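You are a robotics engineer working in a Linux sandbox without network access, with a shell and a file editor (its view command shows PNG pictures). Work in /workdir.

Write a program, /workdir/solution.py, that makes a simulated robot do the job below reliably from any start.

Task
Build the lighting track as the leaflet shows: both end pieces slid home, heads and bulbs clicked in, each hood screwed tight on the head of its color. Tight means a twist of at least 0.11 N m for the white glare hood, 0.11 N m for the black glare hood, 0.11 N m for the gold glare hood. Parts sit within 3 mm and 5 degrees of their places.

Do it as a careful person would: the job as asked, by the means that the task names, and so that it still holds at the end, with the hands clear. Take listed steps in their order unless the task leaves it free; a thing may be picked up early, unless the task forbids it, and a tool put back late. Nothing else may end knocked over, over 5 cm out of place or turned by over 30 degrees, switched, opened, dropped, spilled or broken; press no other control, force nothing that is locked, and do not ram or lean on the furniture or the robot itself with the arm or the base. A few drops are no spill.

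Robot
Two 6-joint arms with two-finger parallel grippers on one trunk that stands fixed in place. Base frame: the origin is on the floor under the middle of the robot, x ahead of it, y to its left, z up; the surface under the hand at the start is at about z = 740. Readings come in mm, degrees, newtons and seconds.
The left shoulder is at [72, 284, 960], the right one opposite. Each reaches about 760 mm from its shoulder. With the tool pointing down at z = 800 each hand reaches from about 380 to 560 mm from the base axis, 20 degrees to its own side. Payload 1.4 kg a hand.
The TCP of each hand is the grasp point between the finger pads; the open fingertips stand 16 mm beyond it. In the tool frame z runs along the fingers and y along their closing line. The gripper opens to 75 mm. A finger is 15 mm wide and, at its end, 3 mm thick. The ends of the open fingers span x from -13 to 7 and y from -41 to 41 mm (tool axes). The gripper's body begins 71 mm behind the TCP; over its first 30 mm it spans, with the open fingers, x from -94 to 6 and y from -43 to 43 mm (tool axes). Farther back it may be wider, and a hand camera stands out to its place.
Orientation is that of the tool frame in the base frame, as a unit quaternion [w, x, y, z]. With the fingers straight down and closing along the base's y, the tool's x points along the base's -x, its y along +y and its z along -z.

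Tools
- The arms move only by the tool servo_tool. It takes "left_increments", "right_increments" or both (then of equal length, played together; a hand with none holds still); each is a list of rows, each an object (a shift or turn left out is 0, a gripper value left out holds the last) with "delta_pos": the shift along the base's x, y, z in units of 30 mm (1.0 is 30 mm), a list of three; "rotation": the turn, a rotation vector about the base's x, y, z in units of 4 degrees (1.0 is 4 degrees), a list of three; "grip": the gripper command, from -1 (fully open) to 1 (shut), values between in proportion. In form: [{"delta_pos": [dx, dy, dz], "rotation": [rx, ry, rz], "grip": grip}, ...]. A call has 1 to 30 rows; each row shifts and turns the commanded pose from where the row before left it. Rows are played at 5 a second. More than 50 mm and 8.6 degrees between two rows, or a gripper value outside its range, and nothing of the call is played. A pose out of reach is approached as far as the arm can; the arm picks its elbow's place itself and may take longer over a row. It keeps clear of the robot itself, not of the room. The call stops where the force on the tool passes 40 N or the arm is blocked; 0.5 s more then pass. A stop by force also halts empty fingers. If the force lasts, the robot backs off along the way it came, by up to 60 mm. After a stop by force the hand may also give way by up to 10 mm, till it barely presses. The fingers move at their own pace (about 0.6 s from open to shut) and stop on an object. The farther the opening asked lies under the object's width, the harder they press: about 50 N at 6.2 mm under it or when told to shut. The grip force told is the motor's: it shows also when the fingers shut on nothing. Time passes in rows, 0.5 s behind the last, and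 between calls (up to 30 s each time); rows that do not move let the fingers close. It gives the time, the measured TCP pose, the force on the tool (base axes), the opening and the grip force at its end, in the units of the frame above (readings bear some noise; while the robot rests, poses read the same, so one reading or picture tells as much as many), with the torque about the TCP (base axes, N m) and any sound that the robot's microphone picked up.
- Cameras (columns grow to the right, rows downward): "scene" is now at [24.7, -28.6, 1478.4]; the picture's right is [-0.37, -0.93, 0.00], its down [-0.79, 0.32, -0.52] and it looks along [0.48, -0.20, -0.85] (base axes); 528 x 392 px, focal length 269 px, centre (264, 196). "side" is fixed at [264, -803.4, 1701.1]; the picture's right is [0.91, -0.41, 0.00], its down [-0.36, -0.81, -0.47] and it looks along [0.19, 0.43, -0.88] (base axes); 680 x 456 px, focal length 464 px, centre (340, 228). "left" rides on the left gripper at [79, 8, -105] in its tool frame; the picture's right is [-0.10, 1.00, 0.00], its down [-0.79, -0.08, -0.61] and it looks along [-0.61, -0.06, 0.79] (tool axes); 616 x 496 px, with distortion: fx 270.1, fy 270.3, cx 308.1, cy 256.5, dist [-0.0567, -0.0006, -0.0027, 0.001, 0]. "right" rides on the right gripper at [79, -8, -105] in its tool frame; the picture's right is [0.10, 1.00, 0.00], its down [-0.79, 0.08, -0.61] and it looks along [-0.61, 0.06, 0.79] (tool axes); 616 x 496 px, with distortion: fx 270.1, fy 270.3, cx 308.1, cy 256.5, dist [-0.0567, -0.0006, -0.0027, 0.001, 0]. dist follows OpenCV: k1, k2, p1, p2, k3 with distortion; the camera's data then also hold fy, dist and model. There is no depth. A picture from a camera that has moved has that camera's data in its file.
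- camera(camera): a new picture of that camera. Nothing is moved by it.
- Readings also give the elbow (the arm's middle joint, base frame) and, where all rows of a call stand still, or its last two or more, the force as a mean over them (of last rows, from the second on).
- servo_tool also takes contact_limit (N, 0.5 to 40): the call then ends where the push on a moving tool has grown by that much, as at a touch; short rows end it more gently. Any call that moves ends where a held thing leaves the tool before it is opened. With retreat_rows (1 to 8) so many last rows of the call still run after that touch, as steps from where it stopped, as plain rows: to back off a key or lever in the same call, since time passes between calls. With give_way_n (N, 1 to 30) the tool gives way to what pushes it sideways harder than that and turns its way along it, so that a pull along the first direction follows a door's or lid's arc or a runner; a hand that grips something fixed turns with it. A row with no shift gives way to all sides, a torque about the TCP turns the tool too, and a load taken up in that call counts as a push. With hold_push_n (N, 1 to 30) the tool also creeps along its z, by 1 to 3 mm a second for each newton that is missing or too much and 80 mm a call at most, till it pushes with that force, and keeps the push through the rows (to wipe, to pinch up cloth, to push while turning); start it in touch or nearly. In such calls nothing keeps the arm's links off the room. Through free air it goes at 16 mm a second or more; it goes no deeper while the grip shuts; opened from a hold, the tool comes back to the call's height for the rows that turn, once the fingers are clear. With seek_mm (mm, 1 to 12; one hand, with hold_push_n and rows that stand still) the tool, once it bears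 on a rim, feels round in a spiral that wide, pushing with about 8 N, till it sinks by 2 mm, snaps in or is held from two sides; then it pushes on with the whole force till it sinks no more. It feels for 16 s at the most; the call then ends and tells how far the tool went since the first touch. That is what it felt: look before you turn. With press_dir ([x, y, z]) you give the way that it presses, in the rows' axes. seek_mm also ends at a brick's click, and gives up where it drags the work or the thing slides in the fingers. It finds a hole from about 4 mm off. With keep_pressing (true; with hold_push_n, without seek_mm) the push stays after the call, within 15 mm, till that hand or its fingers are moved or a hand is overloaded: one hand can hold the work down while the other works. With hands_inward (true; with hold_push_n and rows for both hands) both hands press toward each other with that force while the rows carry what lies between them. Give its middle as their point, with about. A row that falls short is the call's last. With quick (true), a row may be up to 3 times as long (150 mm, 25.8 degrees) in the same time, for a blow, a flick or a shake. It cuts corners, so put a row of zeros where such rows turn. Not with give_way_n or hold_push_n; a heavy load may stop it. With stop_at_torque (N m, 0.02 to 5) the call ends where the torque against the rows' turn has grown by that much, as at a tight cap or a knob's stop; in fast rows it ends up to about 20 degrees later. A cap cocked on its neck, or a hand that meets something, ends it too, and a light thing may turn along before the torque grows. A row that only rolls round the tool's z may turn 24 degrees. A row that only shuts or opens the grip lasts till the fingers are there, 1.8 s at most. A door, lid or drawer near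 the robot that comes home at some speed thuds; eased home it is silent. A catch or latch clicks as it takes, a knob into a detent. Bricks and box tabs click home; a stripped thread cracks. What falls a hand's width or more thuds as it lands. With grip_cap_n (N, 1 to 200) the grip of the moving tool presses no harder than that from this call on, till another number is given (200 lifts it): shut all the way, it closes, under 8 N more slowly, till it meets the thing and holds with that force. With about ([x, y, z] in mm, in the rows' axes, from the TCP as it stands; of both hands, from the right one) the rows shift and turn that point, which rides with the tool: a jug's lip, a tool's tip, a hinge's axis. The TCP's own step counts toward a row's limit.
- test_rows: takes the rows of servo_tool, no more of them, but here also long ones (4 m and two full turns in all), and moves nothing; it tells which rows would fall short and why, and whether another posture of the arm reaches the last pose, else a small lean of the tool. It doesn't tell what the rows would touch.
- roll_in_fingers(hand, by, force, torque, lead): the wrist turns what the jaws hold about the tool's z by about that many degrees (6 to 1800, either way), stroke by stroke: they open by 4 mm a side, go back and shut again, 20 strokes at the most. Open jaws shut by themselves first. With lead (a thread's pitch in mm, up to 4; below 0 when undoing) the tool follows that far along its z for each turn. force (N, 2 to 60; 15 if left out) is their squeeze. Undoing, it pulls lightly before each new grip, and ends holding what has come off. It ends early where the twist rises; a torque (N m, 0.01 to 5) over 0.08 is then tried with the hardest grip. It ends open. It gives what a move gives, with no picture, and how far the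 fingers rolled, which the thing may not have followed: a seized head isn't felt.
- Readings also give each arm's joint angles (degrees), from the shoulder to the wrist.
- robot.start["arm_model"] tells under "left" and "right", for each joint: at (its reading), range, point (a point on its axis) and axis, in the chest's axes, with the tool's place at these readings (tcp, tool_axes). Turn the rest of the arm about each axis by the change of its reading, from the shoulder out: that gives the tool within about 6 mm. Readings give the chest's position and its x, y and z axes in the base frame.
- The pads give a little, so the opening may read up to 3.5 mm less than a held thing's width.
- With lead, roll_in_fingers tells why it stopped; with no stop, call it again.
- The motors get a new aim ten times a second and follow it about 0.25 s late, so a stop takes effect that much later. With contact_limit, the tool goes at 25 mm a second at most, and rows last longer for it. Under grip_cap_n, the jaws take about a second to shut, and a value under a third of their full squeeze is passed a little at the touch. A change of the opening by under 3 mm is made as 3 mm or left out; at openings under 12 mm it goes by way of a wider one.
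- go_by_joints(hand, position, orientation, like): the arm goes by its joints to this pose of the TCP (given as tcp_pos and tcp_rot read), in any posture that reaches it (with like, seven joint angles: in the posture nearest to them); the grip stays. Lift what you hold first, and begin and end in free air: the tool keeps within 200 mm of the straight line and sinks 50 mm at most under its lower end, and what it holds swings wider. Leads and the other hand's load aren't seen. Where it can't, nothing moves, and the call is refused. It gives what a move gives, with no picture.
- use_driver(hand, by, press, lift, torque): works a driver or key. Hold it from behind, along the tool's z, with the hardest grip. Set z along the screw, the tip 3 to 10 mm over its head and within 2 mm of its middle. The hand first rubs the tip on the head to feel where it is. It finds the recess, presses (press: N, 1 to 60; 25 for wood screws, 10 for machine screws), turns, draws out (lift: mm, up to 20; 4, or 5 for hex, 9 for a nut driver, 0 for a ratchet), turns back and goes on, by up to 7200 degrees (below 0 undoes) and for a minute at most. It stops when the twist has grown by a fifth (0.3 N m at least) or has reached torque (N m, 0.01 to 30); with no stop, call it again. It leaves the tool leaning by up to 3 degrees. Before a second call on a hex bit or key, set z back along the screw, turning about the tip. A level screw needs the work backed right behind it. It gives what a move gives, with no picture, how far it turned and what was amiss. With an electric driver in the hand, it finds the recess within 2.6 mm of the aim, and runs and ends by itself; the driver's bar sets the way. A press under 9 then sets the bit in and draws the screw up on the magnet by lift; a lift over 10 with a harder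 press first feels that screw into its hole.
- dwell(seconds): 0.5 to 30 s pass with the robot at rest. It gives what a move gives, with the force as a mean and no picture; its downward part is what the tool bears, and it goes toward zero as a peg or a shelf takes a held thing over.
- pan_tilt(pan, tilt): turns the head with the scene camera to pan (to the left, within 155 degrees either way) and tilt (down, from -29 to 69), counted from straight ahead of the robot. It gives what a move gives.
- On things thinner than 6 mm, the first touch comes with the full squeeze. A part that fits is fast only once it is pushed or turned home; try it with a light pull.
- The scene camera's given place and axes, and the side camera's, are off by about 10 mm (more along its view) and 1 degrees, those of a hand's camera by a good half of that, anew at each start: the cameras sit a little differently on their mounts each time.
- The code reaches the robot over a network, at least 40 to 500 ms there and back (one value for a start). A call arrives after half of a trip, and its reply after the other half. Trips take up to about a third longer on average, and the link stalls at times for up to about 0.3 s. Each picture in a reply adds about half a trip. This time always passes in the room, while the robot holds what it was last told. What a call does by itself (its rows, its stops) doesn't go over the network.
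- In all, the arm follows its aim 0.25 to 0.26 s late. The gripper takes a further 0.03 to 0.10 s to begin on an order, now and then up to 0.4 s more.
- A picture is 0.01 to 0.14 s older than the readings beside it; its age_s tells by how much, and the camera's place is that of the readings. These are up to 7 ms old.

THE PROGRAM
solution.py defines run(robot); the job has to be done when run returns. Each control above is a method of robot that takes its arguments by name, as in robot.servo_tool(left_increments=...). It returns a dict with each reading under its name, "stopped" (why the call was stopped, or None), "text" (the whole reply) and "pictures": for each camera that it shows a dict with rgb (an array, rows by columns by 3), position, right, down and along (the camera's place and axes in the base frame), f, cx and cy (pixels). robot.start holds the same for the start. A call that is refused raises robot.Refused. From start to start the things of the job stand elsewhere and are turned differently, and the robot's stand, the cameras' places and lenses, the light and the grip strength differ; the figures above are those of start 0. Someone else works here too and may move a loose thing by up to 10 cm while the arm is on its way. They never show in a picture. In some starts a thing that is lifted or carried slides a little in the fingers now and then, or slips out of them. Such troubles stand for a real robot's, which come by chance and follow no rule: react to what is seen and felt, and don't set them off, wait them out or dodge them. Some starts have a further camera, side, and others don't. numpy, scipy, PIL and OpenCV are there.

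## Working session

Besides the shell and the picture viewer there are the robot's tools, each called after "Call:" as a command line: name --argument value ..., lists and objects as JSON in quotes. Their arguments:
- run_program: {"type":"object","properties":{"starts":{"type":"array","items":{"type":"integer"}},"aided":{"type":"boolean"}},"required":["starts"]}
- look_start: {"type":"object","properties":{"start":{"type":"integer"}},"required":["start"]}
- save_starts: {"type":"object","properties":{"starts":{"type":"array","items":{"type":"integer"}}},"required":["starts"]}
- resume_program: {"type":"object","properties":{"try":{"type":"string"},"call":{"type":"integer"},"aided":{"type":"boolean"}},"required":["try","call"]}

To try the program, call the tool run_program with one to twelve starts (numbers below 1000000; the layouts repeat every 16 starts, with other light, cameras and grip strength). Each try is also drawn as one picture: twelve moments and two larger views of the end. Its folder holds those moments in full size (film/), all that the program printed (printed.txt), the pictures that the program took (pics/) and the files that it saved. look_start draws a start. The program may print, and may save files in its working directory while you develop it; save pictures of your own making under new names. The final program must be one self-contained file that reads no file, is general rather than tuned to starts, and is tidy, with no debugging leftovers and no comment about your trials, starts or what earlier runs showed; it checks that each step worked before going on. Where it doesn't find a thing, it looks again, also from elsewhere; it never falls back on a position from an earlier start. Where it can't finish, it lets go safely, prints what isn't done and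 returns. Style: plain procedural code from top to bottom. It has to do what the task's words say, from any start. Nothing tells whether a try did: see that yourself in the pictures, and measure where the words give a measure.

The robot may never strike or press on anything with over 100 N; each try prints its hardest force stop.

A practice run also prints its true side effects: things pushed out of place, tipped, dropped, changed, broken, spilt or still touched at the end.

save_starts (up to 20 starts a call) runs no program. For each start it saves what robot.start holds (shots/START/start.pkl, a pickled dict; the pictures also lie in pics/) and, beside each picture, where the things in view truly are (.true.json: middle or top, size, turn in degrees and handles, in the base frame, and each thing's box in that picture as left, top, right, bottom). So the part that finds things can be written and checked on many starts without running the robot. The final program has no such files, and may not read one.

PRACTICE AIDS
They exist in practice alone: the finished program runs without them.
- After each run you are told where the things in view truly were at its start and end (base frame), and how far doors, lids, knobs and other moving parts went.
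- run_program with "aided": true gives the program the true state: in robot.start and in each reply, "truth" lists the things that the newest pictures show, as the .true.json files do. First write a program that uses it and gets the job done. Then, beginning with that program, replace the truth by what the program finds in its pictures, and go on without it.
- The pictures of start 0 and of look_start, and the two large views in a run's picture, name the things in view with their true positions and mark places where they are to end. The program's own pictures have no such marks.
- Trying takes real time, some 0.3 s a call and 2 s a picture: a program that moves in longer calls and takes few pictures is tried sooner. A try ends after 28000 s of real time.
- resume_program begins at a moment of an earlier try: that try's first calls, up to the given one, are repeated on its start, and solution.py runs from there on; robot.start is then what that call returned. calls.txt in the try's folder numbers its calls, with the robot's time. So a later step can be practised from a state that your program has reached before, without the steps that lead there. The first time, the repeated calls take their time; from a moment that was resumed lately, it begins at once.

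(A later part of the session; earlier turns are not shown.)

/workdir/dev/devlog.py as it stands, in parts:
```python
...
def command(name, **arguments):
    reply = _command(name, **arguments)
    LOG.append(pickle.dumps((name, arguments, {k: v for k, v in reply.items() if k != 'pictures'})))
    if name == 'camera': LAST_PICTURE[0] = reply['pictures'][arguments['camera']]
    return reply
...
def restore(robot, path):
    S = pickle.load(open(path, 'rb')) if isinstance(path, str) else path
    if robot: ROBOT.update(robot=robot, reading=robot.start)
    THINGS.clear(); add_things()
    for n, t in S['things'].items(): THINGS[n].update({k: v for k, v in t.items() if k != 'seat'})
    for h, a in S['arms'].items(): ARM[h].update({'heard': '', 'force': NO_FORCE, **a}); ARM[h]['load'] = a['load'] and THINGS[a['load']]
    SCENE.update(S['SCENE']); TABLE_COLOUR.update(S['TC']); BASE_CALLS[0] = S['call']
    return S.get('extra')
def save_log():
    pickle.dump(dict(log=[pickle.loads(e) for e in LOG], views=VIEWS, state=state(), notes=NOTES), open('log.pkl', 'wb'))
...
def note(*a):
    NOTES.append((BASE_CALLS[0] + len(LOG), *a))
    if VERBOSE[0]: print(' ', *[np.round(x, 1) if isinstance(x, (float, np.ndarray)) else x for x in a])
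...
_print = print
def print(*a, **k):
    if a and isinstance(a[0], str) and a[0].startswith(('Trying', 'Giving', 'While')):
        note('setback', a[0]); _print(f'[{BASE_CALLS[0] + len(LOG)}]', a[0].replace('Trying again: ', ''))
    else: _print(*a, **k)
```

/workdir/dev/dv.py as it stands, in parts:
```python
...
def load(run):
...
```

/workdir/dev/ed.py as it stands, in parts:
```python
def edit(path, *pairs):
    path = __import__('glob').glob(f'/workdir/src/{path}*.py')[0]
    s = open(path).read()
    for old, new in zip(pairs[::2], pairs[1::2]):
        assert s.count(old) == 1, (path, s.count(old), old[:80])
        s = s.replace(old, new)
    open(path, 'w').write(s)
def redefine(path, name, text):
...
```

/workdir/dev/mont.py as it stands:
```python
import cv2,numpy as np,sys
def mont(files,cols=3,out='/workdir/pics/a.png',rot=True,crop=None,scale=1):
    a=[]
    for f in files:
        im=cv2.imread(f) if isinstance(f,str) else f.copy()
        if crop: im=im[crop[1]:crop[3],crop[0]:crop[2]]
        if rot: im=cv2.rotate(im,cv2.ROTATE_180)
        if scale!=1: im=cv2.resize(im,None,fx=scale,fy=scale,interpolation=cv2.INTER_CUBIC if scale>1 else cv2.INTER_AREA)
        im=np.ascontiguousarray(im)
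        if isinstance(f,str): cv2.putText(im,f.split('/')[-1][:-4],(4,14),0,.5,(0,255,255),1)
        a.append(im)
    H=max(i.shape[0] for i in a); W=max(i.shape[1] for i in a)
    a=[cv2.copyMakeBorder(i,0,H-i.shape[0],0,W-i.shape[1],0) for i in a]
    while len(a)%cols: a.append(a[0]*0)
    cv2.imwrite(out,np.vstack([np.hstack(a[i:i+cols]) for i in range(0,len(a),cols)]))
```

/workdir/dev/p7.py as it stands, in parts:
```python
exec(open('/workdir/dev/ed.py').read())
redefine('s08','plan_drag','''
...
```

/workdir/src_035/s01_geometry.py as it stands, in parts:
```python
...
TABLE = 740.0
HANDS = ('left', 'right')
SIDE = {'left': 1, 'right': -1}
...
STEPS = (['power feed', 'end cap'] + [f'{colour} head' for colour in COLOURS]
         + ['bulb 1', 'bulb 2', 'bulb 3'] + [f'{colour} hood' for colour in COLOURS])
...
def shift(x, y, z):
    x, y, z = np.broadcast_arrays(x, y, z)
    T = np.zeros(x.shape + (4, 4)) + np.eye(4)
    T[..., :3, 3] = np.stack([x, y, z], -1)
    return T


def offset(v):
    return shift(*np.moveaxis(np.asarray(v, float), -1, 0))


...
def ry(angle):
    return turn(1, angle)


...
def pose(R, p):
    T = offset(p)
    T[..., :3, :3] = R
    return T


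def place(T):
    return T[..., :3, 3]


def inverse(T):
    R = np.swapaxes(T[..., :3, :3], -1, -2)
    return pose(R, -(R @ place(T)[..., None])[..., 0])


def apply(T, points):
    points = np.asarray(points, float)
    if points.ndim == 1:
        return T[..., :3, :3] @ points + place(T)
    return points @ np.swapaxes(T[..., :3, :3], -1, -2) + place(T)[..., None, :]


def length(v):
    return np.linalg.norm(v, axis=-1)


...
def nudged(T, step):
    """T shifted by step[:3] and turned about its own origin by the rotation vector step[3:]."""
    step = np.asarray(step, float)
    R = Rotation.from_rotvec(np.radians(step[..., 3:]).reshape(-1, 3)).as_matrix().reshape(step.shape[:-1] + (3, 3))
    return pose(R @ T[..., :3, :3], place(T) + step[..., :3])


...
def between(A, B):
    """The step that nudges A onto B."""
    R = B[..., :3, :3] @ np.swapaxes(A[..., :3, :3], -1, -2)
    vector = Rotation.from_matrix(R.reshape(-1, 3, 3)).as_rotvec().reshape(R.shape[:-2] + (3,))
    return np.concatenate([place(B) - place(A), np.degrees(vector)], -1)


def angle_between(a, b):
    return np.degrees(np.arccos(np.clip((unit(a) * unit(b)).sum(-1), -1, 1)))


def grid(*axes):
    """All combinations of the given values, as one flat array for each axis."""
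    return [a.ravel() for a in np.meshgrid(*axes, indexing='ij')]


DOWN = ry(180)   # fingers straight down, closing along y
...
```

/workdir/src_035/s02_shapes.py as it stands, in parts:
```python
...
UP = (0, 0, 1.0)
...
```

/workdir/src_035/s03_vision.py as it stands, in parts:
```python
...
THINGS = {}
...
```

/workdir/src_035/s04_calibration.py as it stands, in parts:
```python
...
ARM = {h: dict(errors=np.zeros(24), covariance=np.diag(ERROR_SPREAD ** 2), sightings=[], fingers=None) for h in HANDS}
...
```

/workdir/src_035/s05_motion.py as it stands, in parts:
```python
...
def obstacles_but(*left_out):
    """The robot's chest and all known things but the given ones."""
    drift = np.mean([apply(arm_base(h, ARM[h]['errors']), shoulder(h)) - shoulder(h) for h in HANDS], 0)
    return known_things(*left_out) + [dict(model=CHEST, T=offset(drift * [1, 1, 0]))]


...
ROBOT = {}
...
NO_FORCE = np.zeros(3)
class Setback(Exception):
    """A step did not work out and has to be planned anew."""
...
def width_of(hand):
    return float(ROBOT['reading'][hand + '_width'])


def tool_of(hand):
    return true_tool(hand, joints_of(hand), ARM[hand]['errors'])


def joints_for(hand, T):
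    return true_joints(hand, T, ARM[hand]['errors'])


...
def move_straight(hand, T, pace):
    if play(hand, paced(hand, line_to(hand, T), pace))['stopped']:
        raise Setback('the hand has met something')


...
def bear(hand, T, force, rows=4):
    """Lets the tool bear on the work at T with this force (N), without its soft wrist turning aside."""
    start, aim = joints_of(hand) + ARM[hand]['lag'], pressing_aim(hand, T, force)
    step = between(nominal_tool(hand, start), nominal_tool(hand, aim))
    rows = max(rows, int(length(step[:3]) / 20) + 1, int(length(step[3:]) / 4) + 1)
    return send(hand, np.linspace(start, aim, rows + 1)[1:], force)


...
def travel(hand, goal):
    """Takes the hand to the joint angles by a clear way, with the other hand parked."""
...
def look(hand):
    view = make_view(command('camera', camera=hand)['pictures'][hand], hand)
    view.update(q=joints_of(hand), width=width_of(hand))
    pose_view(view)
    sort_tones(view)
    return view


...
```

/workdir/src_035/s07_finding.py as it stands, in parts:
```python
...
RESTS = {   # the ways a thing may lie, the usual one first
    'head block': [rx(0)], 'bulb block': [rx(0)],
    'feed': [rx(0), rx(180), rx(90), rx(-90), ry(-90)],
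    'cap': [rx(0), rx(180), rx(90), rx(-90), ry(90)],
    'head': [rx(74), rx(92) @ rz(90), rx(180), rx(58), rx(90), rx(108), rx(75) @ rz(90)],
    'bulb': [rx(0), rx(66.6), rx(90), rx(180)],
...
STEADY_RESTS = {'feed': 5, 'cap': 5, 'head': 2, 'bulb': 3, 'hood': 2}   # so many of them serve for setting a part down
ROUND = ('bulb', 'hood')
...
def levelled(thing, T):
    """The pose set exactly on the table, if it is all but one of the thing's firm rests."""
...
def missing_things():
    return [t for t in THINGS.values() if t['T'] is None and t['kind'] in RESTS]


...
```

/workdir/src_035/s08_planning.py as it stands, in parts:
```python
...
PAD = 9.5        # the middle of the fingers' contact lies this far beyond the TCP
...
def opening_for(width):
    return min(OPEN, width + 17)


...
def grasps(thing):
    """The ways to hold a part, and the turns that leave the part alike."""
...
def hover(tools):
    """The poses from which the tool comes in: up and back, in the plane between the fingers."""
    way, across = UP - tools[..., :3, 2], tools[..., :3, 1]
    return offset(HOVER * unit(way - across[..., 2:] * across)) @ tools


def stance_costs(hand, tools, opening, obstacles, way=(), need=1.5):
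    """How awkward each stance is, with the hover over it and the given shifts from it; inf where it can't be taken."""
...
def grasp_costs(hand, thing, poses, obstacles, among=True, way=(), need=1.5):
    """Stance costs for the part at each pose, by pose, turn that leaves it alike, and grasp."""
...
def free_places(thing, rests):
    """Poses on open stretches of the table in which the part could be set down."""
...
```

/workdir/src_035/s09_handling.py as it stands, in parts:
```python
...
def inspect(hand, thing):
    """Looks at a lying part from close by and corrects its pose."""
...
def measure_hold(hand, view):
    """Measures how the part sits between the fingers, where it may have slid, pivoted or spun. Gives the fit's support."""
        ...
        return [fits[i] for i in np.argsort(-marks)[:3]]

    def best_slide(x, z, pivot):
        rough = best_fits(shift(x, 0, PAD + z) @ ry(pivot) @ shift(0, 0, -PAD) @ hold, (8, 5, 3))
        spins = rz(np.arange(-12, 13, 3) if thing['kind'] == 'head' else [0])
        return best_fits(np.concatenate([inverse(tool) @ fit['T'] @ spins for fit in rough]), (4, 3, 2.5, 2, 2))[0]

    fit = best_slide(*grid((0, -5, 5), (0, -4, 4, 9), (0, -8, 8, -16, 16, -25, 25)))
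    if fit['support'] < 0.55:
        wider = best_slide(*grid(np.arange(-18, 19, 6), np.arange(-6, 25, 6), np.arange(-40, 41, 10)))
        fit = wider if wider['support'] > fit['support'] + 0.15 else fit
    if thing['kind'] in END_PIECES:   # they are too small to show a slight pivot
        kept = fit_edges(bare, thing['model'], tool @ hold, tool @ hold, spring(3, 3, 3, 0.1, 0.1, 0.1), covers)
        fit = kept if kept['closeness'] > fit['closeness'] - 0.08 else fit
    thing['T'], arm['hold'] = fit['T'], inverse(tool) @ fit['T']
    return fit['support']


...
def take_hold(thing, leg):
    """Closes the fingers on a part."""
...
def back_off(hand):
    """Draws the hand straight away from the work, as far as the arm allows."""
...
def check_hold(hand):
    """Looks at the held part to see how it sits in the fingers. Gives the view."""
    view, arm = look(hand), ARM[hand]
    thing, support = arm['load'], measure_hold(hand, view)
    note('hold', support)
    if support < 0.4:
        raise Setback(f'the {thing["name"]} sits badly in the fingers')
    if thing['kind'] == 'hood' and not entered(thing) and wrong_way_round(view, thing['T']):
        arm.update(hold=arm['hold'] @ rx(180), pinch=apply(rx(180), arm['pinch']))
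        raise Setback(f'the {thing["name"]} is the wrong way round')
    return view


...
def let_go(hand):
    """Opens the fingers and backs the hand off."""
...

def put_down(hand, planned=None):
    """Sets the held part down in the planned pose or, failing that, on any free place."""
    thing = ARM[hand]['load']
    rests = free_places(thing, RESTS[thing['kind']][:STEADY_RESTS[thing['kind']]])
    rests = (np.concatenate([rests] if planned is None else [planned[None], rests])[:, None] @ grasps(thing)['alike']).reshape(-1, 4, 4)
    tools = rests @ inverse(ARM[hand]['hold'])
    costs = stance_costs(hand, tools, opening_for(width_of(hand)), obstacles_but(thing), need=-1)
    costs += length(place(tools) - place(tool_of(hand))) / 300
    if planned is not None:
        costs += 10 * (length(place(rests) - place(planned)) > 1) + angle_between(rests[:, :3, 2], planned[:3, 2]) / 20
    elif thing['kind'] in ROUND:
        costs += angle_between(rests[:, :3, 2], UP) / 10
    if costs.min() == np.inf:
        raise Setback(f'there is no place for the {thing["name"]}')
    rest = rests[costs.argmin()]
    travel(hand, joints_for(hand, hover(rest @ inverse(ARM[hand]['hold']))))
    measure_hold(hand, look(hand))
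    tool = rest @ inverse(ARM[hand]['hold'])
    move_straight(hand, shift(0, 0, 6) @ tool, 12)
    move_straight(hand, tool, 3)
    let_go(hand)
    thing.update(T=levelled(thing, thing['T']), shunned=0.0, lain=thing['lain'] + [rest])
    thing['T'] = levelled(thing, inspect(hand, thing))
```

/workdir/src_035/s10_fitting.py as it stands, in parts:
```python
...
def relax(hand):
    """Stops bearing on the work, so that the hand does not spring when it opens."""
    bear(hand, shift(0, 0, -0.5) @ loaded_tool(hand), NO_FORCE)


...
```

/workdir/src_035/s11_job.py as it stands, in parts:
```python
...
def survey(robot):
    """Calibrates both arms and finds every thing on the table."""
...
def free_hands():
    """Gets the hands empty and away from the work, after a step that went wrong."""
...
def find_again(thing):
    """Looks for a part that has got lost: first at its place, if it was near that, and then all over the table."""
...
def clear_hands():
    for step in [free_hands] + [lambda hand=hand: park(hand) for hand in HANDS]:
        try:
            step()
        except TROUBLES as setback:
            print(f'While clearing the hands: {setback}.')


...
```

View /workdir/pics/a.png

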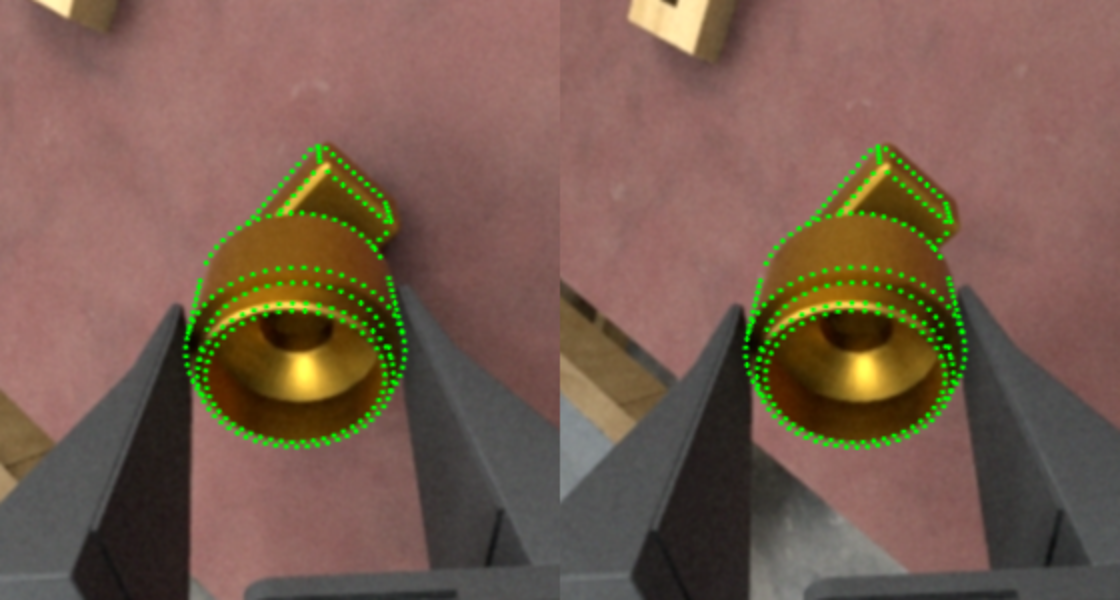

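```bash
cd /workdir && python - <<'EOF'
import pickle,glob,numpy as np,collections
S=collections.defaultdict(list)
for f in glob.glob('/workdir/runs/03[34]_start*/log.pkl'):
    D=pickle.load(open(f,'rb')); name=None
    for n in D['notes']:
        if n[1]=='leg': name=n[2].split()[-1] if 'bulb' not in n[2] else 'bulb'
        if n[1]=='hold': S[name].append(n[2])
for k,v in S.items(): print(k,len(v),np.percentile(v,[0,1,5,25,50]).round(2), (np.array(v)<0.5).sum(), (np.array(v)<0.55).sum())
EOF
python - <<'EOF'
exec(open('/workdir/dev/ed.py').read())
edit('s09', """    if fit['support'] < 0.55:
        wider = best_slide(*grid(np.arange(-18, 19, 6), np.arange(-6, 25, 6), np.arange(-40, 41, 10)))
        fit = wider if wider['support'] > fit['support'] + 0.15 else fit
""", """    for pivots in (np.arange(-40, 41, 10), np.r_[-80:-49:10, 50:81:10]):
        if fit['support'] < 0.55:
            wider = best_slide(*grid(np.arange(-18, 19, 6), np.arange(-6, 25, 6), pivots))
            fit = wider if wider['support'] > fit['support'] + 0.15 else fit
""", """    thing, support = arm['load'], measure_hold(hand, view)
    note('hold', support)
    if support < 0.4:
""", """    thing, before = arm['load'], arm['hold']
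    support = measure_hold(hand, view)
    note('hold', support)
    if support < 0.4 or length(between(before, arm['hold'])[3:]) > 45:
""")
redefine('s09', 'put_down', '''
def resting_costs(hand, rests):
    """The cost of setting the held part down in each of the poses."""
    tools = rests @ inverse(ARM[hand]['hold'])
    costs = stance_costs(hand, tools, opening_for(width_of(hand)), obstacles_but(ARM[hand]['load']), need=-1)
    return costs + length(place(tools) - place(tool_of(hand))) / 300


def rest_for(hand, planned):
    """The pose to set the held part down in: the planned one, else a steady one, else one that leaves it least far to tip."""
    thing = ARM[hand]['load']
    steady = RESTS[thing['kind']][:STEADY_RESTS[thing['kind']]]
    rests = free_places(thing, steady)
    rests = (np.concatenate([rests] if planned is None else [planned[None], rests])[:, None] @ grasps(thing)['alike']).reshape(-1, 4, 4)
    costs = resting_costs(hand, rests)
    if planned is not None:
        costs += 10 * (length(place(rests) - place(planned)) > 1) + angle_between(rests[:, :3, 2], planned[:3, 2]) / 20
    elif thing['kind'] in ROUND:
        costs += angle_between(rests[:, :3, 2], UP) / 10
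    if costs.min() == np.inf:
        rests = free_places(thing, ry(np.arange(-60, 61, 15)) @ DOWN @ pose(ARM[hand]['hold'][:3, :3], [0, 0, 0]))
        rests = np.concatenate([rests, shift(0, 0, 10) @ rests])
        tipping = abs(angle_between(rests[:, :3, 2], UP) - angle_between(steady[0][:3, 2], UP))
        costs = resting_costs(hand, rests) + tipping / 10 + rests[:, 2, 3] / 4
    if costs.min() == np.inf:
        raise Setback(f'there is no place for the {thing["name"]}')
    return rests[costs.argmin()]


def feel_down(hand, tool):
    """Comes in to the tool's pose step by step, but only until the held part meets the table."""
    for T in nudged(tool, np.linspace(0.9, 0, 13)[:, None] * between(tool, hover(tool))):
        stopped = bear(hand, T, NO_FORCE)['stopped']
        note('feel', between(T, tool_of(hand)), ROBOT['reading'][hand + '_contact_force'])
        if stopped or tool_of(hand)[2, 3] > T[2, 3] + 6:
            break
    relax(hand)


def put_down(hand, planned=None):
    """Sets the held part down in the planned pose or, failing that, on any free place."""
    thing, rest = ARM[hand]['load'], rest_for(hand, planned)
    expected = rest @ inverse(ARM[hand]['hold'])
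    travel(hand, joints_for(hand, hover(expected)))
    support = measure_hold(hand, look(hand))
    tool = rest @ inverse(ARM[hand]['hold'])
    note('down', support, between(expected, tool), angle_between(rest[:3, 2], UP))
    if support > 0.5 and length(between(expected, tool)[3:]) < 20:
        move_straight(hand, shift(0, 0, 6) @ tool, 12)
        move_straight(hand, tool, 3)
    else:
        feel_down(hand, expected)
    let_go(hand)
    thing.update(T=levelled(thing, thing['T']), shunned=0.0, lain=thing['lain'] + [rest])
    thing['T'] = levelled(thing, inspect(hand, thing))
''')
EOF
cat dev/e13.py; cat dev/build.sh; cat dev/t93.py | head -30; sed -n '/^def look_further/,/^def begin/p' src/s06_survey.py | head -60; sed -n '/^def search/,/^def /p' src/s07_finding.py
```

```text
feed 90 [0.81 0.82 0.83 0.87 0.89] 0 0
bulb 269 [0.48 0.54 0.62 0.72 0.79] 2 3
cap 114 [0.47 0.56 0.64 0.77 0.82] 1 1
head 299 [0.61 0.66 0.7  0.77 0.82] 0 0
hood 492 [0.52 0.6  0.61 0.63 0.87] 0 1
def run(robot):
    restore(robot, '/workdir/runs/029_start37/ck_blackhead_done.pkl')
    try:
        for name in STEPS[4:5]: install(THINGS[name])
    finally:
        save_log()
        for n in NOTES:
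            if n[1] in ('leg', 'hold', 'drag', 'reach', 'inspect', 'setback'): _print(n[0], *[np.round(x, 1) if isinstance(x, (float, np.ndarray)) else x for x in n[1:]])
#!/bin/bash
# build.sh [extra files]
cd /workdir; cat src/s[0-9]*.py > solution.py; for f in "$@"; do cat dev/$f >> solution.py; done; python -m py_compile solution.py && wc -l solution.py
# one part dropped or moved: t93 range
exec(open('/workdir/dev/t70.py').read().split("if __name__=='__main__':\n    for k in (eval")[0])
def one(k):
    restore(None,L[k%16]); R=np.random.default_rng(5000+k); n=STEPS[R.integers(11)]; th=THINGS[n]
    for m in STEPS[:STEPS.index(n)]: THINGS[m].update(T=home_of(THINGS[m]),fitted=True)
    moved=k%3==0
    for _ in range(500):
        if moved: r=0; T=offset(apply(rz(R.uniform(0,360)),[R.uniform(50,100),0,0]))@th['T']
        else:
            r=R.integers(len(RESTS[th['kind']][:1 if th['kind'] in END_PIECES else 3])); p=place(th['T'])+R.uniform(0,1)*(place(home_of(th))-place(th['T']))+R.normal(0,50,3)
            T=offset(p*[1,1,0])@resting(th,rz(R.uniform(0,360))@RESTS[th['kind']][r])
        if T[0,3]>178 and table_margin(place(T))>35 and room(T[None],skin(th['model']),known_things(th),0)[0]>(8 if moved else 0): break
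    th['T']=T; txt=''; t0=time.time(); fail=False
    for i in range(13):
        try:
            if i==12: raise Setback('loop')
            t,leg=next_leg(th)
        except Setback as e:
            fail=True; txt+=' FAIL '+str(e)[:6]; break
        txt+=f" {'' if t is th else '['+t['name']+']'}{'drag' if 'step' in leg else leg['hand'][0]}{leg['cost']:.0f}"
        if 'step' in leg: t['T']=offset(leg['step'])@t['T']; continue
        if leg['rest'] is None: break
        t['T']=leg['rest']; t['lain']=t['lain']+[leg['rest']]
    print(k,'BAD' if fail else 'ok',n,'moved' if moved else 'rest %d'%r,place(T).round(),round(time.time()-t0),'s',txt,flush=True)
if __name__=='__main__':
    for k in eval(sys.argv[1]): one(k)
def look_further(cells, weights, seen):
    """Takes the view that best shows the weighted cells that are not yet well seen. Gives it in a list."""
    options = []
    for hand in HANDS:
        if not ARM[hand]['load']:
            q, cameras = viewpoints(hand)
            gain = np.maximum(sight_quality(hand, cameras[:800], cells) - seen, 0) @ weights
            worth = gain / (2 + journey_cost(hand, q[:800]))
            options.append((worth.max(), hand, q[worth.argmax()]))
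    _, hand, goal = max(options, key=lambda option: option[0])
    try:
        if width_of(hand) < OPEN - 3:
            set_grip(hand, OPEN)
        travel(hand, goal)
    except Setback:
        return []
    return [look(hand)]


def begin(robot):
def search(views):
    """Looks further around, with the given views to begin with, until every loose thing is found."""
    views, cells = list(views), table_cells()
    weights = 0.3 + sum(4 * np.exp(-0.5 * (length(cells - t['last']) / 100) ** 2) for t in missing_things() if 'last' in t) + 0 * cells[:, 0]
    for attempt in range(8):
        if views:
            find_things(views)
        if not missing_things():
            return
        if attempt % 3 == 1:
            for hand in HANDS:
                park(hand)
            overview = look_from_head()
            for tone in {t['colour'] for t in missing_things()}:
                for spot in blobs([overview], [loose_evidence(overview, known_things())], tone)[:8]:
                    weights = weights + 6 * np.exp(-0.5 * (length(cells - spot) / 40) ** 2)
        for _ in range(2):
            seen = np.max([0 * weights] + [coverage(view, cells) for view in views[-8:] if attempt > 3] + [coverage(view, cells) for view in views if attempt <= 3], 0)
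            views += look_further(cells, weights, seen)
```

```bash
cd /workdir && cat > dev/t99.py <<'EOF'
# rest_for with odd holds
exec(open('/workdir/dev/lib.py').read())
runs=sorted(glob.glob('/workdir/runs/034_start*'))
R=np.random.default_rng(1)
for k in range(40):
    run=runs[k%len(runs)]; restore(None,run+'/ck_survey.pkl'); n=STEPS[[2,3,4,2,0,1,5,8][k%8]]; t=THINGS[n]; h=HANDS[k%3==0]
    g=grasps(t); i=R.integers(len(g['poses'])); piv=R.uniform(-80,80)*(k%2==0)+R.uniform(-30,30)
    hold=shift(R.uniform(-10,10),0,PAD+R.uniform(-3,12))@ry(piv)@shift(0,0,-PAD)@inverse(g['poses'][i])
    if k<4: hold=pose(np.array([[-.71,-.7,-.07],[-.7,.71,0],[.05,.05,-1]]),[0,0,0]); hold=offset([-9.6,0,24.4])@pose(Rotation.from_matrix(hold[:3,:3]).as_matrix(),[0,0,0])@shift(0,0,-20)
    ARM[h].update(load=t,hold=hold); T=shift(380,250*SIDE[h],900)@DOWN
    tool_of=lambda hand:T; width_of=lambda hand:g['widths'][i] if k>=4 else 56
    t0=time.time()
    try:
        r=rest_for(h,None); tool=r@inverse(hold)
        print(k,n,h,'tilt',round(angle_between(r[:3,2],UP)),'xtilt',round(angle_between(r[:3,0],UP)),'lean',round(angle_between(tool[:3,2],[0,0,-1])),'gap',round(apply(r,t['model']['hull'])[:,2].min()-TABLE),place(r).round(),round(time.time()-t0,1),'s')
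    except Setback as e: print(k,n,'FAIL',e, round(piv))
    ARM[h].update(load=None,hold=None)
EOF
OMP_NUM_THREADS=1 python dev/t99.py
cat > dev/e14.py <<'EOF'
_measure_hold = measure_hold
BLIND = [False]
def measure_hold(hand, view):
    if BLIND[0]:
        ARM[hand]['load']['T'] = view['tool'] @ ARM[hand]['hold']
        return 0.3
    return _measure_hold(hand, view)
def run(robot):
    t0 = time.time()
    try:
        survey(robot)
        for k, name in enumerate(STEPS[2:5]):
            thing = THINGS[name]; table = grasps(thing)
            costs = np.array([grasp_costs(h, thing, thing['T'][None], obstacles_but(thing))[0, 0] for h in HANDS]) + table['costs']
            high = abs(apply(table['poses'], [0, 0, PAD])[:, 2] - 30) < 1
            skew = abs(table['poses'][:, 0, 1] * table['poses'][:, 1, 1]) > 0.3
            costs = costs + 3 * ~high + 4 * ~skew + 50 * (table['widths'] != 58)
            h, g = np.unravel_index(costs.argmin(), costs.shape)
            if costs.min() > 40:
                _print(name, 'skipped'); continue
            hand, leg = HANDS[h], dict(hand=HANDS[h], grasp=table['poses'][g], width=58, opening=75)
            BLIND[0] = k == 1
            try:
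                command('servo_tool', **{hand + '_increments': [{'delta_pos': [0, 0, 0.01]}], 'grip_cap_n': 5})
                take_hold(thing, leg)
                back_off(hand)
                command('servo_tool', **{hand + '_increments': [{'delta_pos': [0, 0, 0.01], 'grip': 1}] * 3, 'grip_cap_n': 200})
                before = ARM[hand]['hold']
                try:
                    check_hold(hand)
                finally:
                    note('swing', name, between(before, ARM[hand]['hold']))
            except Setback as e:
                print(f'Trying again: {e}.')
            for _ in range(4):
                try:
                    free_hands(); BLIND[0] = False
                    for part in missing_things(): find_again(part)
                    break
                except Setback as e:
                    print(f'Trying again: {e}.')
                    if not ARM[hand]['load']: BLIND[0] = False
            BLIND[0] = False
        clear_hands()
        for name in STEPS[2:5]:
            T = THINGS[name]['T']
            _print(name, None if T is None else (place(T).round(), round(angle_between(T[:3, 2], UP))))
    finally:
        save_log()
        for n in NOTES:
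            if n[1] in ('swing', 'hold', 'down'): _print(n[0], *[np.round(x, 2 if isinstance(x, float) else 0) if isinstance(x, (float, np.ndarray)) else x for x in n[1:]])
        _print(f'real {time.time() - t0:.0f}')
EOF
dev/build.sh devlog.py e14.py
```

```text
0 white head right tilt 64 xtilt 130 lean 60 gap 0 [ 460. -370.  785.] 0.2 s
1 black head left tilt 64 xtilt 130 lean 60 gap 0 [340. 500. 785.] 0.2 s
2 gold head left tilt 64 xtilt 130 lean 60 gap 0 [280. 200. 785.] 0.2 s
3 white head right tilt 64 xtilt 130 lean 60 gap 0 [ 400. -220.  785.] 0.2 s
4 power feed left tilt 90 xtilt 0 lean 42 gap 0 [340. 230. 776.] 0.0 s
5 end cap left tilt 18 xtilt 72 lean 30 gap 0 [250. 320. 754.] 0.3 s
6 bulb 1 right tilt 67 xtilt 23 lean 20 gap 0 [ 310. -280.  759.] 0.2 s
7 white hood left tilt 97 xtilt 173 lean 60 gap 0 [580. 260. 771.] 0.3 s
8 white head left tilt 92 xtilt 2 lean 13 gap 0 [250. 380. 771.] 0.0 s
9 black head right tilt 74 xtilt 90 lean 7 gap 0 [ 280. -220.  766.] 0.0 s
10 gold head left tilt 74 xtilt 90 lean 45 gap 0 [ 370. -100.  766.] 0.0 s
11 white head left tilt 120 xtilt 148 lean 60 gap 0 [370. 320. 784.] 0.2 s
12 power feed right tilt 0 xtilt 90 lean 24 gap 0 [ 310. -370.  753.] 0.0 s
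13 end cap left tilt 0 xtilt 90 lean 41 gap 0 [250.  80. 753.] 0.0 s
14 bulb 1 left tilt 111 xtilt 159 lean 45 gap 0 [280. 290. 772.] 0.2 s
15 white hood right tilt 90 xtilt 0 lean 22 gap 0 [ 400. -220.  769.] 0.1 s
16 white head left tilt 92 xtilt 178 lean 6 gap 0 [340. 230. 771.] 0.0 s
17 black head left tilt 92 xtilt 2 lean 44 gap 0 [250. 320. 771.] 0.0 s
18 gold head right tilt 92 xtilt 178 lean 31 gap 0 [ 340. -370.  771.] 0.0 s
19 white head left tilt 90 xtilt 135 lean 15 gap 0 [250. 110. 773.] 0.2 s
20 power feed left tilt 0 xtilt 90 lean 12 gap 0 [250. 290. 753.] 0.0 s
21 end cap right tilt 29 xtilt 118 lean 45 gap 0 [ 280. -310.  762.] 0.2 s
22 bulb 1 left tilt 95 xtilt 175 lean 60 gap 0 [310.  80. 767.] 0.3 s
23 white hood left tilt 124 xtilt 34 lean 30 gap 0 [370. 230. 777.] 0.3 s
24 white head right tilt 74 xtilt 90 lean 7 gap 0 [ 310. -370.  766.] 0.0 s
25 black head left tilt 92 xtilt 178 lean 55 gap 0 [250. 410. 771.] 0.0 s
26 gold head left tilt 92 xtilt 178 lean 35 gap 0 [280. 290. 771.] 0.0 s
27 white head right tilt 92 xtilt 2 lean 43 gap 0 [ 400. -220.  771.] 0.0 s
28 power feed left tilt 20 xtilt 110 lean 45 gap 0 [340. 230. 761.] 0.4 s
29 end cap left tilt 58 xtilt 39 lean 60 gap 0 [250. 530. 763.] 0.3 s
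30 bulb 1 right tilt 0 xtilt 90 lean 10 gap 0 [ 310. -280.  766.] 0.1 s
31 white hood left tilt 119 xtilt 151 lean 45 gap 0 [580. 260. 776.] 0.3 s
32 white head left tilt 92 xtilt 2 lean 40 gap 0 [250. 110. 771.] 0.0 s
33 black head right tilt 92 xtilt 2 lean 25 gap 0 [ 280. -220.  771.] 0.0 s
34 gold head left tilt 74 xtilt 90 lean 43 gap 0 [280. -10. 766.] 0.0 s
35 white head left tilt 74 xtilt 90 lean 34 gap 0 [370. 170. 766.] 0.0 s
36 power feed right tilt 180 xtilt 90 lean 32 gap 0 [ 310. -370.  753.] 0.0 s
37 end cap left tilt 180 xtilt 90 lean 27 gap 0 [250. 410. 753.] 0.0 s
38 bulb 1 left tilt 90 xtilt 180 lean 51 gap 0 [490. 350. 765.] 0.1 s
39 white hood right tilt 0 xtilt 90 lean 20 gap 0 [ 400. -220.  763.] 0.1 s
2576 solution.py
```

Call:
run_program --starts '[106,100,101,103,109,110]' --aided true

```text
start 106: the program ran to its end; ended at 216 s after 94 calls; force stops 0; side effects: none; picture: runs/036_start106/film.png
truly, at the start (base frame, mm): power feed middle [220.0, 436.0, 753.0], turned 8.0 degrees; end cap middle [356.0, -64.0, 753.0], turned -49.0 degrees; white track head middle [330.0, 218.0, 766.0], turned -150.0 degrees; black track head middle [595.0, 501.0, 766.0], turned -21.0 degrees; gold track head middle [353.0, 705.0, 766.0], turned -137.0 degrees; spot bulb middle [597.0, 220.0, 765.0], turned -138.0 degrees; spot bulb middle [502.0, 358.0, 765.0], turned -91.0 degrees; spot bulb middle [213.0, 185.0, 765.0], turned -154.0 degrees; white glare hood middle [532.0, -187.0, 763.0], turned 55.0 degrees; black glare hood middle [607.0, -69.0, 763.0], turned 66.0 degrees; gold glare hood middle [342.0, -214.0, 763.0], turned 120.0 degrees; head block middle [511.0, 540.0, 751.0], turned -90.0 degrees; bulb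 block middle [540.0, 206.0, 751.0], turned -87.0 degrees
truly, at the end (base frame, mm): power feed middle [220.0, 436.0, 753.0], turned 8.0 degrees; end cap middle [356.0, -64.0, 753.0], turned -49.0 degrees; white track head middle [319.0, 248.0, 766.0], turned -149.0 degrees; black track head middle [585.0, 483.0, 766.0], turned -27.0 degrees; gold track head middle [289.0, 698.0, 766.0], turned -23.0 degrees; spot bulb middle [597.0, 220.0, 765.0], turned -138.0 degrees; spot bulb middle [502.0, 358.0, 765.0], turned -91.0 degrees; spot bulb middle [213.0, 185.0, 765.0], turned -154.0 degrees; white glare hood middle [532.0, -187.0, 763.0], turned 55.0 degrees; black glare hood middle [607.0, -69.0, 763.0], turned 66.0 degrees; gold glare hood middle [342.0, -214.0, 763.0], turned 120.0 degrees; head block middle [511.0, 540.0, 751.0], turned -90.0 degrees
[48] the hand has met something.
[49] the white head slipped out of the fingers.
[63] the black head slipped out of the fingers.
white head (array([312., 260., 766.]), 74)
black head (array([578., 496., 766.]), 74)
gold head (array([279., 711., 766.]), 73)
82 hold 0.78
82 swing gold head [ 3.  0. 22. -5. 28.  3.]
87 down 0.83 [-1.  0.  0. -1. -3.  1.] 74.0
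real 307

start 100: the program ran to its end; ended at 260 s after 93 calls; force stops 0; side effects: none; picture: runs/036_start100/film.png
truly, at the start (base frame, mm): power feed middle [225.0, 49.0, 753.0], turned 122.0 degrees; end cap middle [242.0, -472.0, 753.0], turned -120.0 degrees; white track head middle [475.0, 325.0, 766.0], turned 100.0 degrees; black track head middle [403.0, 218.0, 766.0], turned 44.0 degrees; gold track head middle [487.0, -38.0, 769.0], turned 15.0 degrees; spot bulb middle [622.0, 49.0, 765.0], turned -131.0 degrees; spot bulb middle [315.0, -225.0, 765.0], turned 151.0 degrees; spot bulb middle [409.0, -507.0, 765.0], turned 38.0 degrees; white glare hood middle [610.0, -488.0, 763.0], turned 139.0 degrees; black glare hood middle [502.0, -537.0, 763.0], turned -104.0 degrees; gold glare hood middle [498.0, -450.0, 763.0], turned -10.0 degrees; bulb block middle [508.0, -265.0, 751.0], turned -90.0 degrees; head block middle [511.0, 140.0, 751.0], turned -90.0 degrees
truly, at the end (base frame, mm): power feed middle [225.0, 49.0, 753.0], turned 122.0 degrees; end cap middle [242.0, -472.0, 753.0], turned -120.0 degrees; white track head middle [475.0, 325.0, 766.0], turned 100.0 degrees; black track head middle [253.0, -320.0, 766.0], turned 145.0 degrees; gold track head middle [558.0, -94.0, 766.0], turned -150.0 degrees; spot bulb middle [622.0, 49.0, 765.0], turned -131.0 degrees; spot bulb middle [315.0, -225.0, 765.0], turned 151.0 degrees; spot bulb middle [409.0, -507.0, 765.0], turned 38.0 degrees; white glare hood middle [610.0, -488.0, 763.0], turned 139.0 degrees; black glare hood middle [502.0, -537.0, 763.0], turned -104.0 degrees; gold glare hood middle [498.0, -450.0, 763.0], turned -10.0 degrees
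white head skipped
[48] the black head sits badly in the fingers.
[63] the black head is not where it was.
white head (array([469., 321., 766.]), 74)
black head (array([ 245., -325.,  766.]), 74)
gold head (array([ 552., -102.,  766.]), 74)
48 hold 0.3
48 swing black head [0. 0. 0. 0. 0. 0.]
54 down 0.3 [0. 0. 0. 0. 0. 0.] 74.0
79 hold 0.73
79 swing gold head [ 1.  0.  3. -0.  3.  0.]
86 down 0.75 [ 1. -0. -1. -0. -0. -0.] 74.0
real 364

start 101: the program ran to its end; ended at 219 s after 84 calls; force stops 0; side effects: none; picture: runs/036_start101/film.png
truly, at the start (base frame, mm): power feed middle [364.0, 546.0, 753.0], turned 119.0 degrees; end cap middle [362.0, -202.0, 753.0], turned -61.0 degrees; white track head middle [334.0, 260.0, 768.0], turned 98.0 degrees; black track head middle [385.0, 404.0, 778.0], turned 180.0 degrees; gold track head middle [641.0, 474.0, 766.0], turned -6.0 degrees; spot bulb middle [517.0, 228.0, 765.0], turned 152.0 degrees; spot bulb middle [612.0, 196.0, 765.0], turned -147.0 degrees; spot bulb middle [292.0, -285.0, 765.0], turned 59.0 degrees; white glare hood middle [490.0, -291.0, 763.0], turned 36.0 degrees; black glare hood middle [625.0, -159.0, 763.0], turned 124.0 degrees; gold glare hood middle [267.0, 120.0, 763.0], turned -51.0 degrees; bulb block middle [508.0, 35.0, 751.0], turned -90.0 degrees; head block middle [574.0, 453.0, 751.0], turned -89.0 degrees
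truly, at the end (base frame, mm): power feed middle [358.0, 548.0, 753.0], turned 116.0 degrees; end cap middle [362.0, -202.0, 753.0], turned -61.0 degrees; white track head middle [331.0, 261.0, 767.0], turned 91.0 degrees; black track head middle [445.0, 523.0, 766.0], turned -37.0 degrees; gold track head middle [641.0, 474.0, 766.0], turned -6.0 degrees; spot bulb middle [517.0, 228.0, 765.0], turned 152.0 degrees; spot bulb middle [612.0, 196.0, 765.0], turned -147.0 degrees; spot bulb middle [292.0, -285.0, 765.0], turned 59.0 degrees; white glare hood middle [490.0, -291.0, 763.0], turned 36.0 degrees; black glare hood middle [625.0, -159.0, 763.0], turned 124.0 degrees; gold glare hood middle [267.0, 120.0, 763.0], turned -51.0 degrees
[48] the fingers missed the white head.
[63] the black head sits badly in the fingers.
[74] the black head is not where it was.
[82] the gold head cannot be taken as planned.
white head (array([333., 256., 768.]), 70)
black head (array([450., 519., 766.]), 74)
gold head (array([647., 462., 764.]), 64)
63 hold 0.3
63 swing black head [0. 0. 0. 0. 0. 0.]
69 down 0.3 [0. 0. 0. 0. 0. 0.] 74.0
real 285

start 103: the program ran to its end; ended at 245 s after 94 calls; force stops 0; side effects: none; picture: runs/036_start103/film.png
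truly, at the start (base frame, mm): power feed middle [286.0, 363.0, 753.0], turned -108.0 degrees; end cap middle [245.0, -81.0, 753.0], turned 90.0 degrees; white track head middle [534.0, 306.0, 772.0], turned 49.0 degrees; black track head middle [475.0, 451.0, 780.0], turned 158.0 degrees; gold track head middle [509.0, 658.0, 769.0], turned 173.0 degrees; spot bulb middle [553.0, -74.0, 765.0], turned 106.0 degrees; spot bulb middle [367.0, 287.0, 765.0], turned -61.0 degrees; spot bulb middle [304.0, 117.0, 765.0], turned -80.0 degrees; white glare hood middle [646.0, -75.0, 763.0], turned 69.0 degrees; black glare hood middle [634.0, -278.0, 763.0], turned -85.0 degrees; gold glare hood middle [545.0, -202.0, 763.0], turned 120.0 degrees; head block middle [561.0, 490.0, 751.0], turned -90.0 degrees; bulb block middle [558.0, 85.0, 751.0], turned -90.0 degrees
truly, at the end (base frame, mm): power feed middle [286.0, 363.0, 753.0], turned -108.0 degrees; end cap middle [245.0, -81.0, 753.0], turned 90.0 degrees; white track head middle [534.0, 306.0, 772.0], turned 49.0 degrees; black track head middle [474.0, 452.0, 780.0], turned 159.0 degrees; gold track head middle [439.0, 658.0, 766.0], turned 33.0 degrees; spot bulb middle [553.0, -74.0, 765.0], turned 106.0 degrees; spot bulb middle [367.0, 287.0, 765.0], turned -61.0 degrees; spot bulb middle [304.0, 117.0, 765.0], turned -80.0 degrees; white glare hood middle [646.0, -75.0, 763.0], turned 69.0 degrees; black glare hood middle [634.0, -278.0, 763.0], turned -85.0 degrees; gold glare hood middle [545.0, -202.0, 763.0], turned 120.0 degrees
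[48] the arm does not get there.
[61] the fingers missed the black head.
[88] the gold head is not where it was.
white head (array([534., 309., 772.]), 95)
black head (array([471., 454., 779.]), 88)
gold head (array([435., 660., 766.]), 74)
76 hold 0.63
76 swing gold head [  5.   0.  11. -12.  40.   1.]
83 down 0.8 [-0. -0.  0.  0.  0. -0.] 74.0
real 323

start 109: the program ran to its end; ended at 280 s after 114 calls; force stops 0; side effects: none; picture: runs/036_start109/film.png
truly, at the start (base frame, mm): power feed middle [463.0, 522.0, 753.0], turned -53.0 degrees; end cap middle [260.0, -162.0, 753.0], turned -37.0 degrees; white track head middle [539.0, 116.0, 771.0], turned 34.0 degrees; black track head middle [644.0, 222.0, 766.0], turned 20.0 degrees; gold track head middle [468.0, 423.0, 766.0], turned -158.0 degrees; spot bulb middle [330.0, 242.0, 765.0], turned 68.0 degrees; spot bulb middle [645.0, -23.0, 765.0], turned -57.0 degrees; spot bulb middle [642.0, -118.0, 765.0], turned 152.0 degrees; white glare hood middle [714.0, -255.0, 763.0], turned 26.0 degrees; black glare hood middle [509.0, -504.0, 763.0], turned 38.0 degrees; gold glare hood middle [308.0, -419.0, 763.0], turned -117.0 degrees; head block middle [561.0, 290.0, 751.0], turned -90.0 degrees; bulb block middle [558.0, -115.0, 751.0], turned -90.0 degrees
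truly, at the end (base frame, mm): power feed middle [463.0, 522.0, 753.0], turned -53.0 degrees; end cap middle [260.0, -162.0, 753.0], turned -37.0 degrees; white track head middle [539.0, 116.0, 771.0], turned 34.0 degrees; black track head middle [575.0, 539.0, 766.0], turned -171.0 degrees; gold track head middle [413.0, 420.0, 766.0], turned -116.0 degrees; spot bulb middle [330.0, 242.0, 765.0], turned 68.0 degrees; spot bulb middle [645.0, -23.0, 765.0], turned -57.0 degrees; spot bulb middle [642.0, -118.0, 765.0], turned 152.0 degrees; white glare hood middle [714.0, -255.0, 763.0], turned 26.0 degrees; black glare hood middle [509.0, -504.0, 763.0], turned 38.0 degrees; gold glare hood middle [308.0, -419.0, 763.0], turned -117.0 degrees
[47] the fingers missed the white head.
[62] the black head sits badly in the fingers.
[79] the black head is not where it was.
[108] the gold head is not where it was.
white head (array([537., 100., 771.]), 91)
black head (array([576., 526., 763.]), 74)
gold head (array([413., 404., 766.]), 74)
62 hold 0.3
62 swing black head [0. 0. 0. 0. 0. 0.]
69 down 0.3 [0. 0. 0. 0. 0. 0.] 74.0
98 hold 0.6
98 swing gold head [ 4.  0.  9. -3. 24.  1.]
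103 down 0.62 [-0.  0.  0. -0. -0. -0.] 74.0
real 393

start 110: the program ran to its end; ended at 304 s after 130 calls; force stops 0; side effects: none; picture: runs/036_start110/film.png
truly, at the start (base frame, mm): power feed middle [567.0, 193.0, 753.0], turned -101.0 degrees; end cap middle [306.0, -30.0, 753.0], turned 45.0 degrees; white track head middle [542.0, 626.0, 766.0], turned -88.0 degrees; black track head middle [309.0, 444.0, 766.0], turned 39.0 degrees; gold track head middle [564.0, 488.0, 766.0], turned 2.0 degrees; spot bulb middle [303.0, 167.0, 765.0], turned 84.0 degrees; spot bulb middle [385.0, -247.0, 765.0], turned 59.0 degrees; spot bulb middle [596.0, 35.0, 765.0], turned -146.0 degrees; white glare hood middle [594.0, -90.0, 763.0], turned -153.0 degrees; black glare hood middle [537.0, -219.0, 763.0], turned 159.0 degrees; gold glare hood middle [374.0, -366.0, 763.0], turned -116.0 degrees; head block middle [493.0, 436.0, 751.0], turned -87.0 degrees
truly, at the end (base frame, mm): power feed middle [567.0, 193.0, 753.0], turned -101.0 degrees; end cap middle [306.0, -30.0, 753.0], turned 45.0 degrees; white track head middle [451.0, 651.0, 766.0], turned 63.0 degrees; black track head middle [263.0, 407.0, 766.0], turned 160.0 degrees; gold track head middle [602.0, 384.0, 766.0], turned 25.0 degrees; spot bulb middle [303.0, 167.0, 765.0], turned 84.0 degrees; spot bulb middle [385.0, -247.0, 765.0], turned 59.0 degrees; spot bulb middle [596.0, 35.0, 765.0], turned -146.0 degrees; white glare hood middle [594.0, -90.0, 763.0], turned -153.0 degrees; black glare hood middle [537.0, -219.0, 763.0], turned 159.0 degrees; gold glare hood middle [374.0, -366.0, 763.0], turned -116.0 degrees; head block middle [493.0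, 436.0, 751.0], turned -87.0 degrees
[56] the white head sits badly in the fingers.
[67] the white head is not where it was.
[80] the hand has met something.
[97] the black head is not where it was.
[114] the gold head sits badly in the fingers.
[124] the gold head is not where it was.
white head (array([436., 651., 766.]), 74)
black head (array([251., 404., 766.]), 74)
gold head (array([590., 385., 766.]), 74)
56 hold 0.67
56 swing white head [35. -0.  7.  1. 58. -6.]
62 down 0.79 [ 0. -0. -1.  0.  0.  0.] 67.9
86 down 0.3 [0. 0. 0. 0. 0. 0.] 74.0
114 hold 0.54
114 swing gold head [23. -0. 11.  3. 51. -9.]
119 down 0.7 [ 1. -2. -2.  1.  1. -0.] 55.11
real 440
```

```bash
cd /workdir && python - <<'EOF'
import pickle,numpy as np
np.set_printoptions(precision=1,suppress=True,linewidth=170)
for s in (100,101,109,110):
    D=pickle.load(open(f'runs/036_start{s}/log.pkl','rb'))
    print(s,[ (round(n[2][2],1),round(n[3][2])) for n in D['notes'] if n[1]=='feel'])
for s,a,b in ((103,41,49),(106,42,49),(110,74,81)):
    D=pickle.load(open(f'runs/036_start{s}/log.pkl','rb')); print('--',s)
    for i in range(a,b):
        name,kw,r=D['log'][i]
        h=[k.split('_')[0] for k in kw if k.endswith('increments')]
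        print(i+1,name,[(k,len(v)) if isinstance(v,list) else (k,v) for k,v in kw.items()],r.get('stopped'),*( [r[h[0]+'_tcp_pos'],r[h[0]+'_contact_force'],r[h[0]+'_width']] if h else []))
EOF
```

```text
100 [(np.float64(3.1), -3), (np.float64(2.9), -2), (np.float64(3.1), 0), (np.float64(5.5), 3), (np.float64(7.7), 6)]
101 [(np.float64(6.3), 7)]
109 [(np.float64(4.7), 0), (np.float64(5.7), 0), (np.float64(4.2), 0), (np.float64(4.2), 0), (np.float64(5.6), 3), (np.float64(8.1), 4)]
110 [(np.float64(0.9), -1), (np.float64(2.7), 0), (np.float64(3.9), 3), (np.float64(5.0), 2), (np.float64(5.2), 3), (np.float64(5.7), 4), (np.float64(7.0), 5)]
-- 103
42 servo_tool [('left_increments', 11)] None [359.2, 624.7, 1001.1] [0.8, 0.4, 1.3] 75.2
43 camera [('camera', 'left')] None
44 servo_tool [('left_increments', 1), ('grip_cap_n', 5)] None [359.2, 624.5, 1000.8] [-0.1, 2.2, 0.5] 75.2
45 servo_tool [('left_increments', 1)] None [359.2, 624.5, 1000.8] [1.8, 1.6, 2.4] 75.2
46 servo_tool [('left_increments', 16)] None [572.0, 316.2, 826.4] [0.7, 0.4, 0.3] 75.2
47 servo_tool [('left_increments', 6)] None [575.6, 317.9, 826.4] [-11.7, -4.9, -2.2] 75.2
48 servo_tool [('left_increments', 6)] None [558.0, 314.2, 822.1] [-3.9, -1.1, -2.8] 75.2
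49 servo_tool [('left_increments', 1), ('grip_cap_n', 5)] None [562.6, 315.0, 825.9] [-12.6, -3.7, -1.6] 75.2
-- 106
43 camera [('camera', 'left')] None
44 servo_tool [('left_increments', 8)] None [300.3, 235.6, 805.3] [-1.0, -0.1, 1.6] 75.0
45 camera [('camera', 'left')] None
46 servo_tool [('left_increments', 7)] None [309.1, 240.7, 784.1] [-0.4, -0.3, 2.9] 75.0
47 servo_tool [('left_increments', 1)] None [310.4, 239.8, 783.4] [0.4, -0.7, 1.0] 58.0
48 servo_tool [('left_increments', 10)] stopped in row 9 (left hand): the held thing left the tool; the commanded pose is now the measured one [285.7, 229.8, 832.7] [-0.9, 1.1, -1.4] 51.4
49 servo_tool [('left_increments', 5)] None [285.7, 230.1, 832.6] [-0.4, -0.7, 0.3] 27.4
-- 110
75 camera [('camera', 'left')] None
76 servo_tool [('left_increments', 8)] None [313.5, 414.3, 809.4] [-0.6, 0.5, 3.1] 73.3
77 camera [('camera', 'left')] None
78 servo_tool [('left_increments', 7)] None [321.8, 423.9, 787.0] [-1.4, 0.0, 2.1] 73.3
79 servo_tool [('left_increments', 1)] None [323.1, 425.4, 787.4] [1.7, 0.9, 0.4] 58.1
80 servo_tool [('left_increments', 10)] stopped in row 7 (left hand): the held thing left the tool; the commanded pose is now the measured one [303.0, 407.6, 827.3] [0.3, 0.2, -0.7] 56.2
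81 servo_tool [('left_increments', 5)] None [303.2, 407.1, 826.8] [-2.1, -0.6, 1.1] 56.2
```

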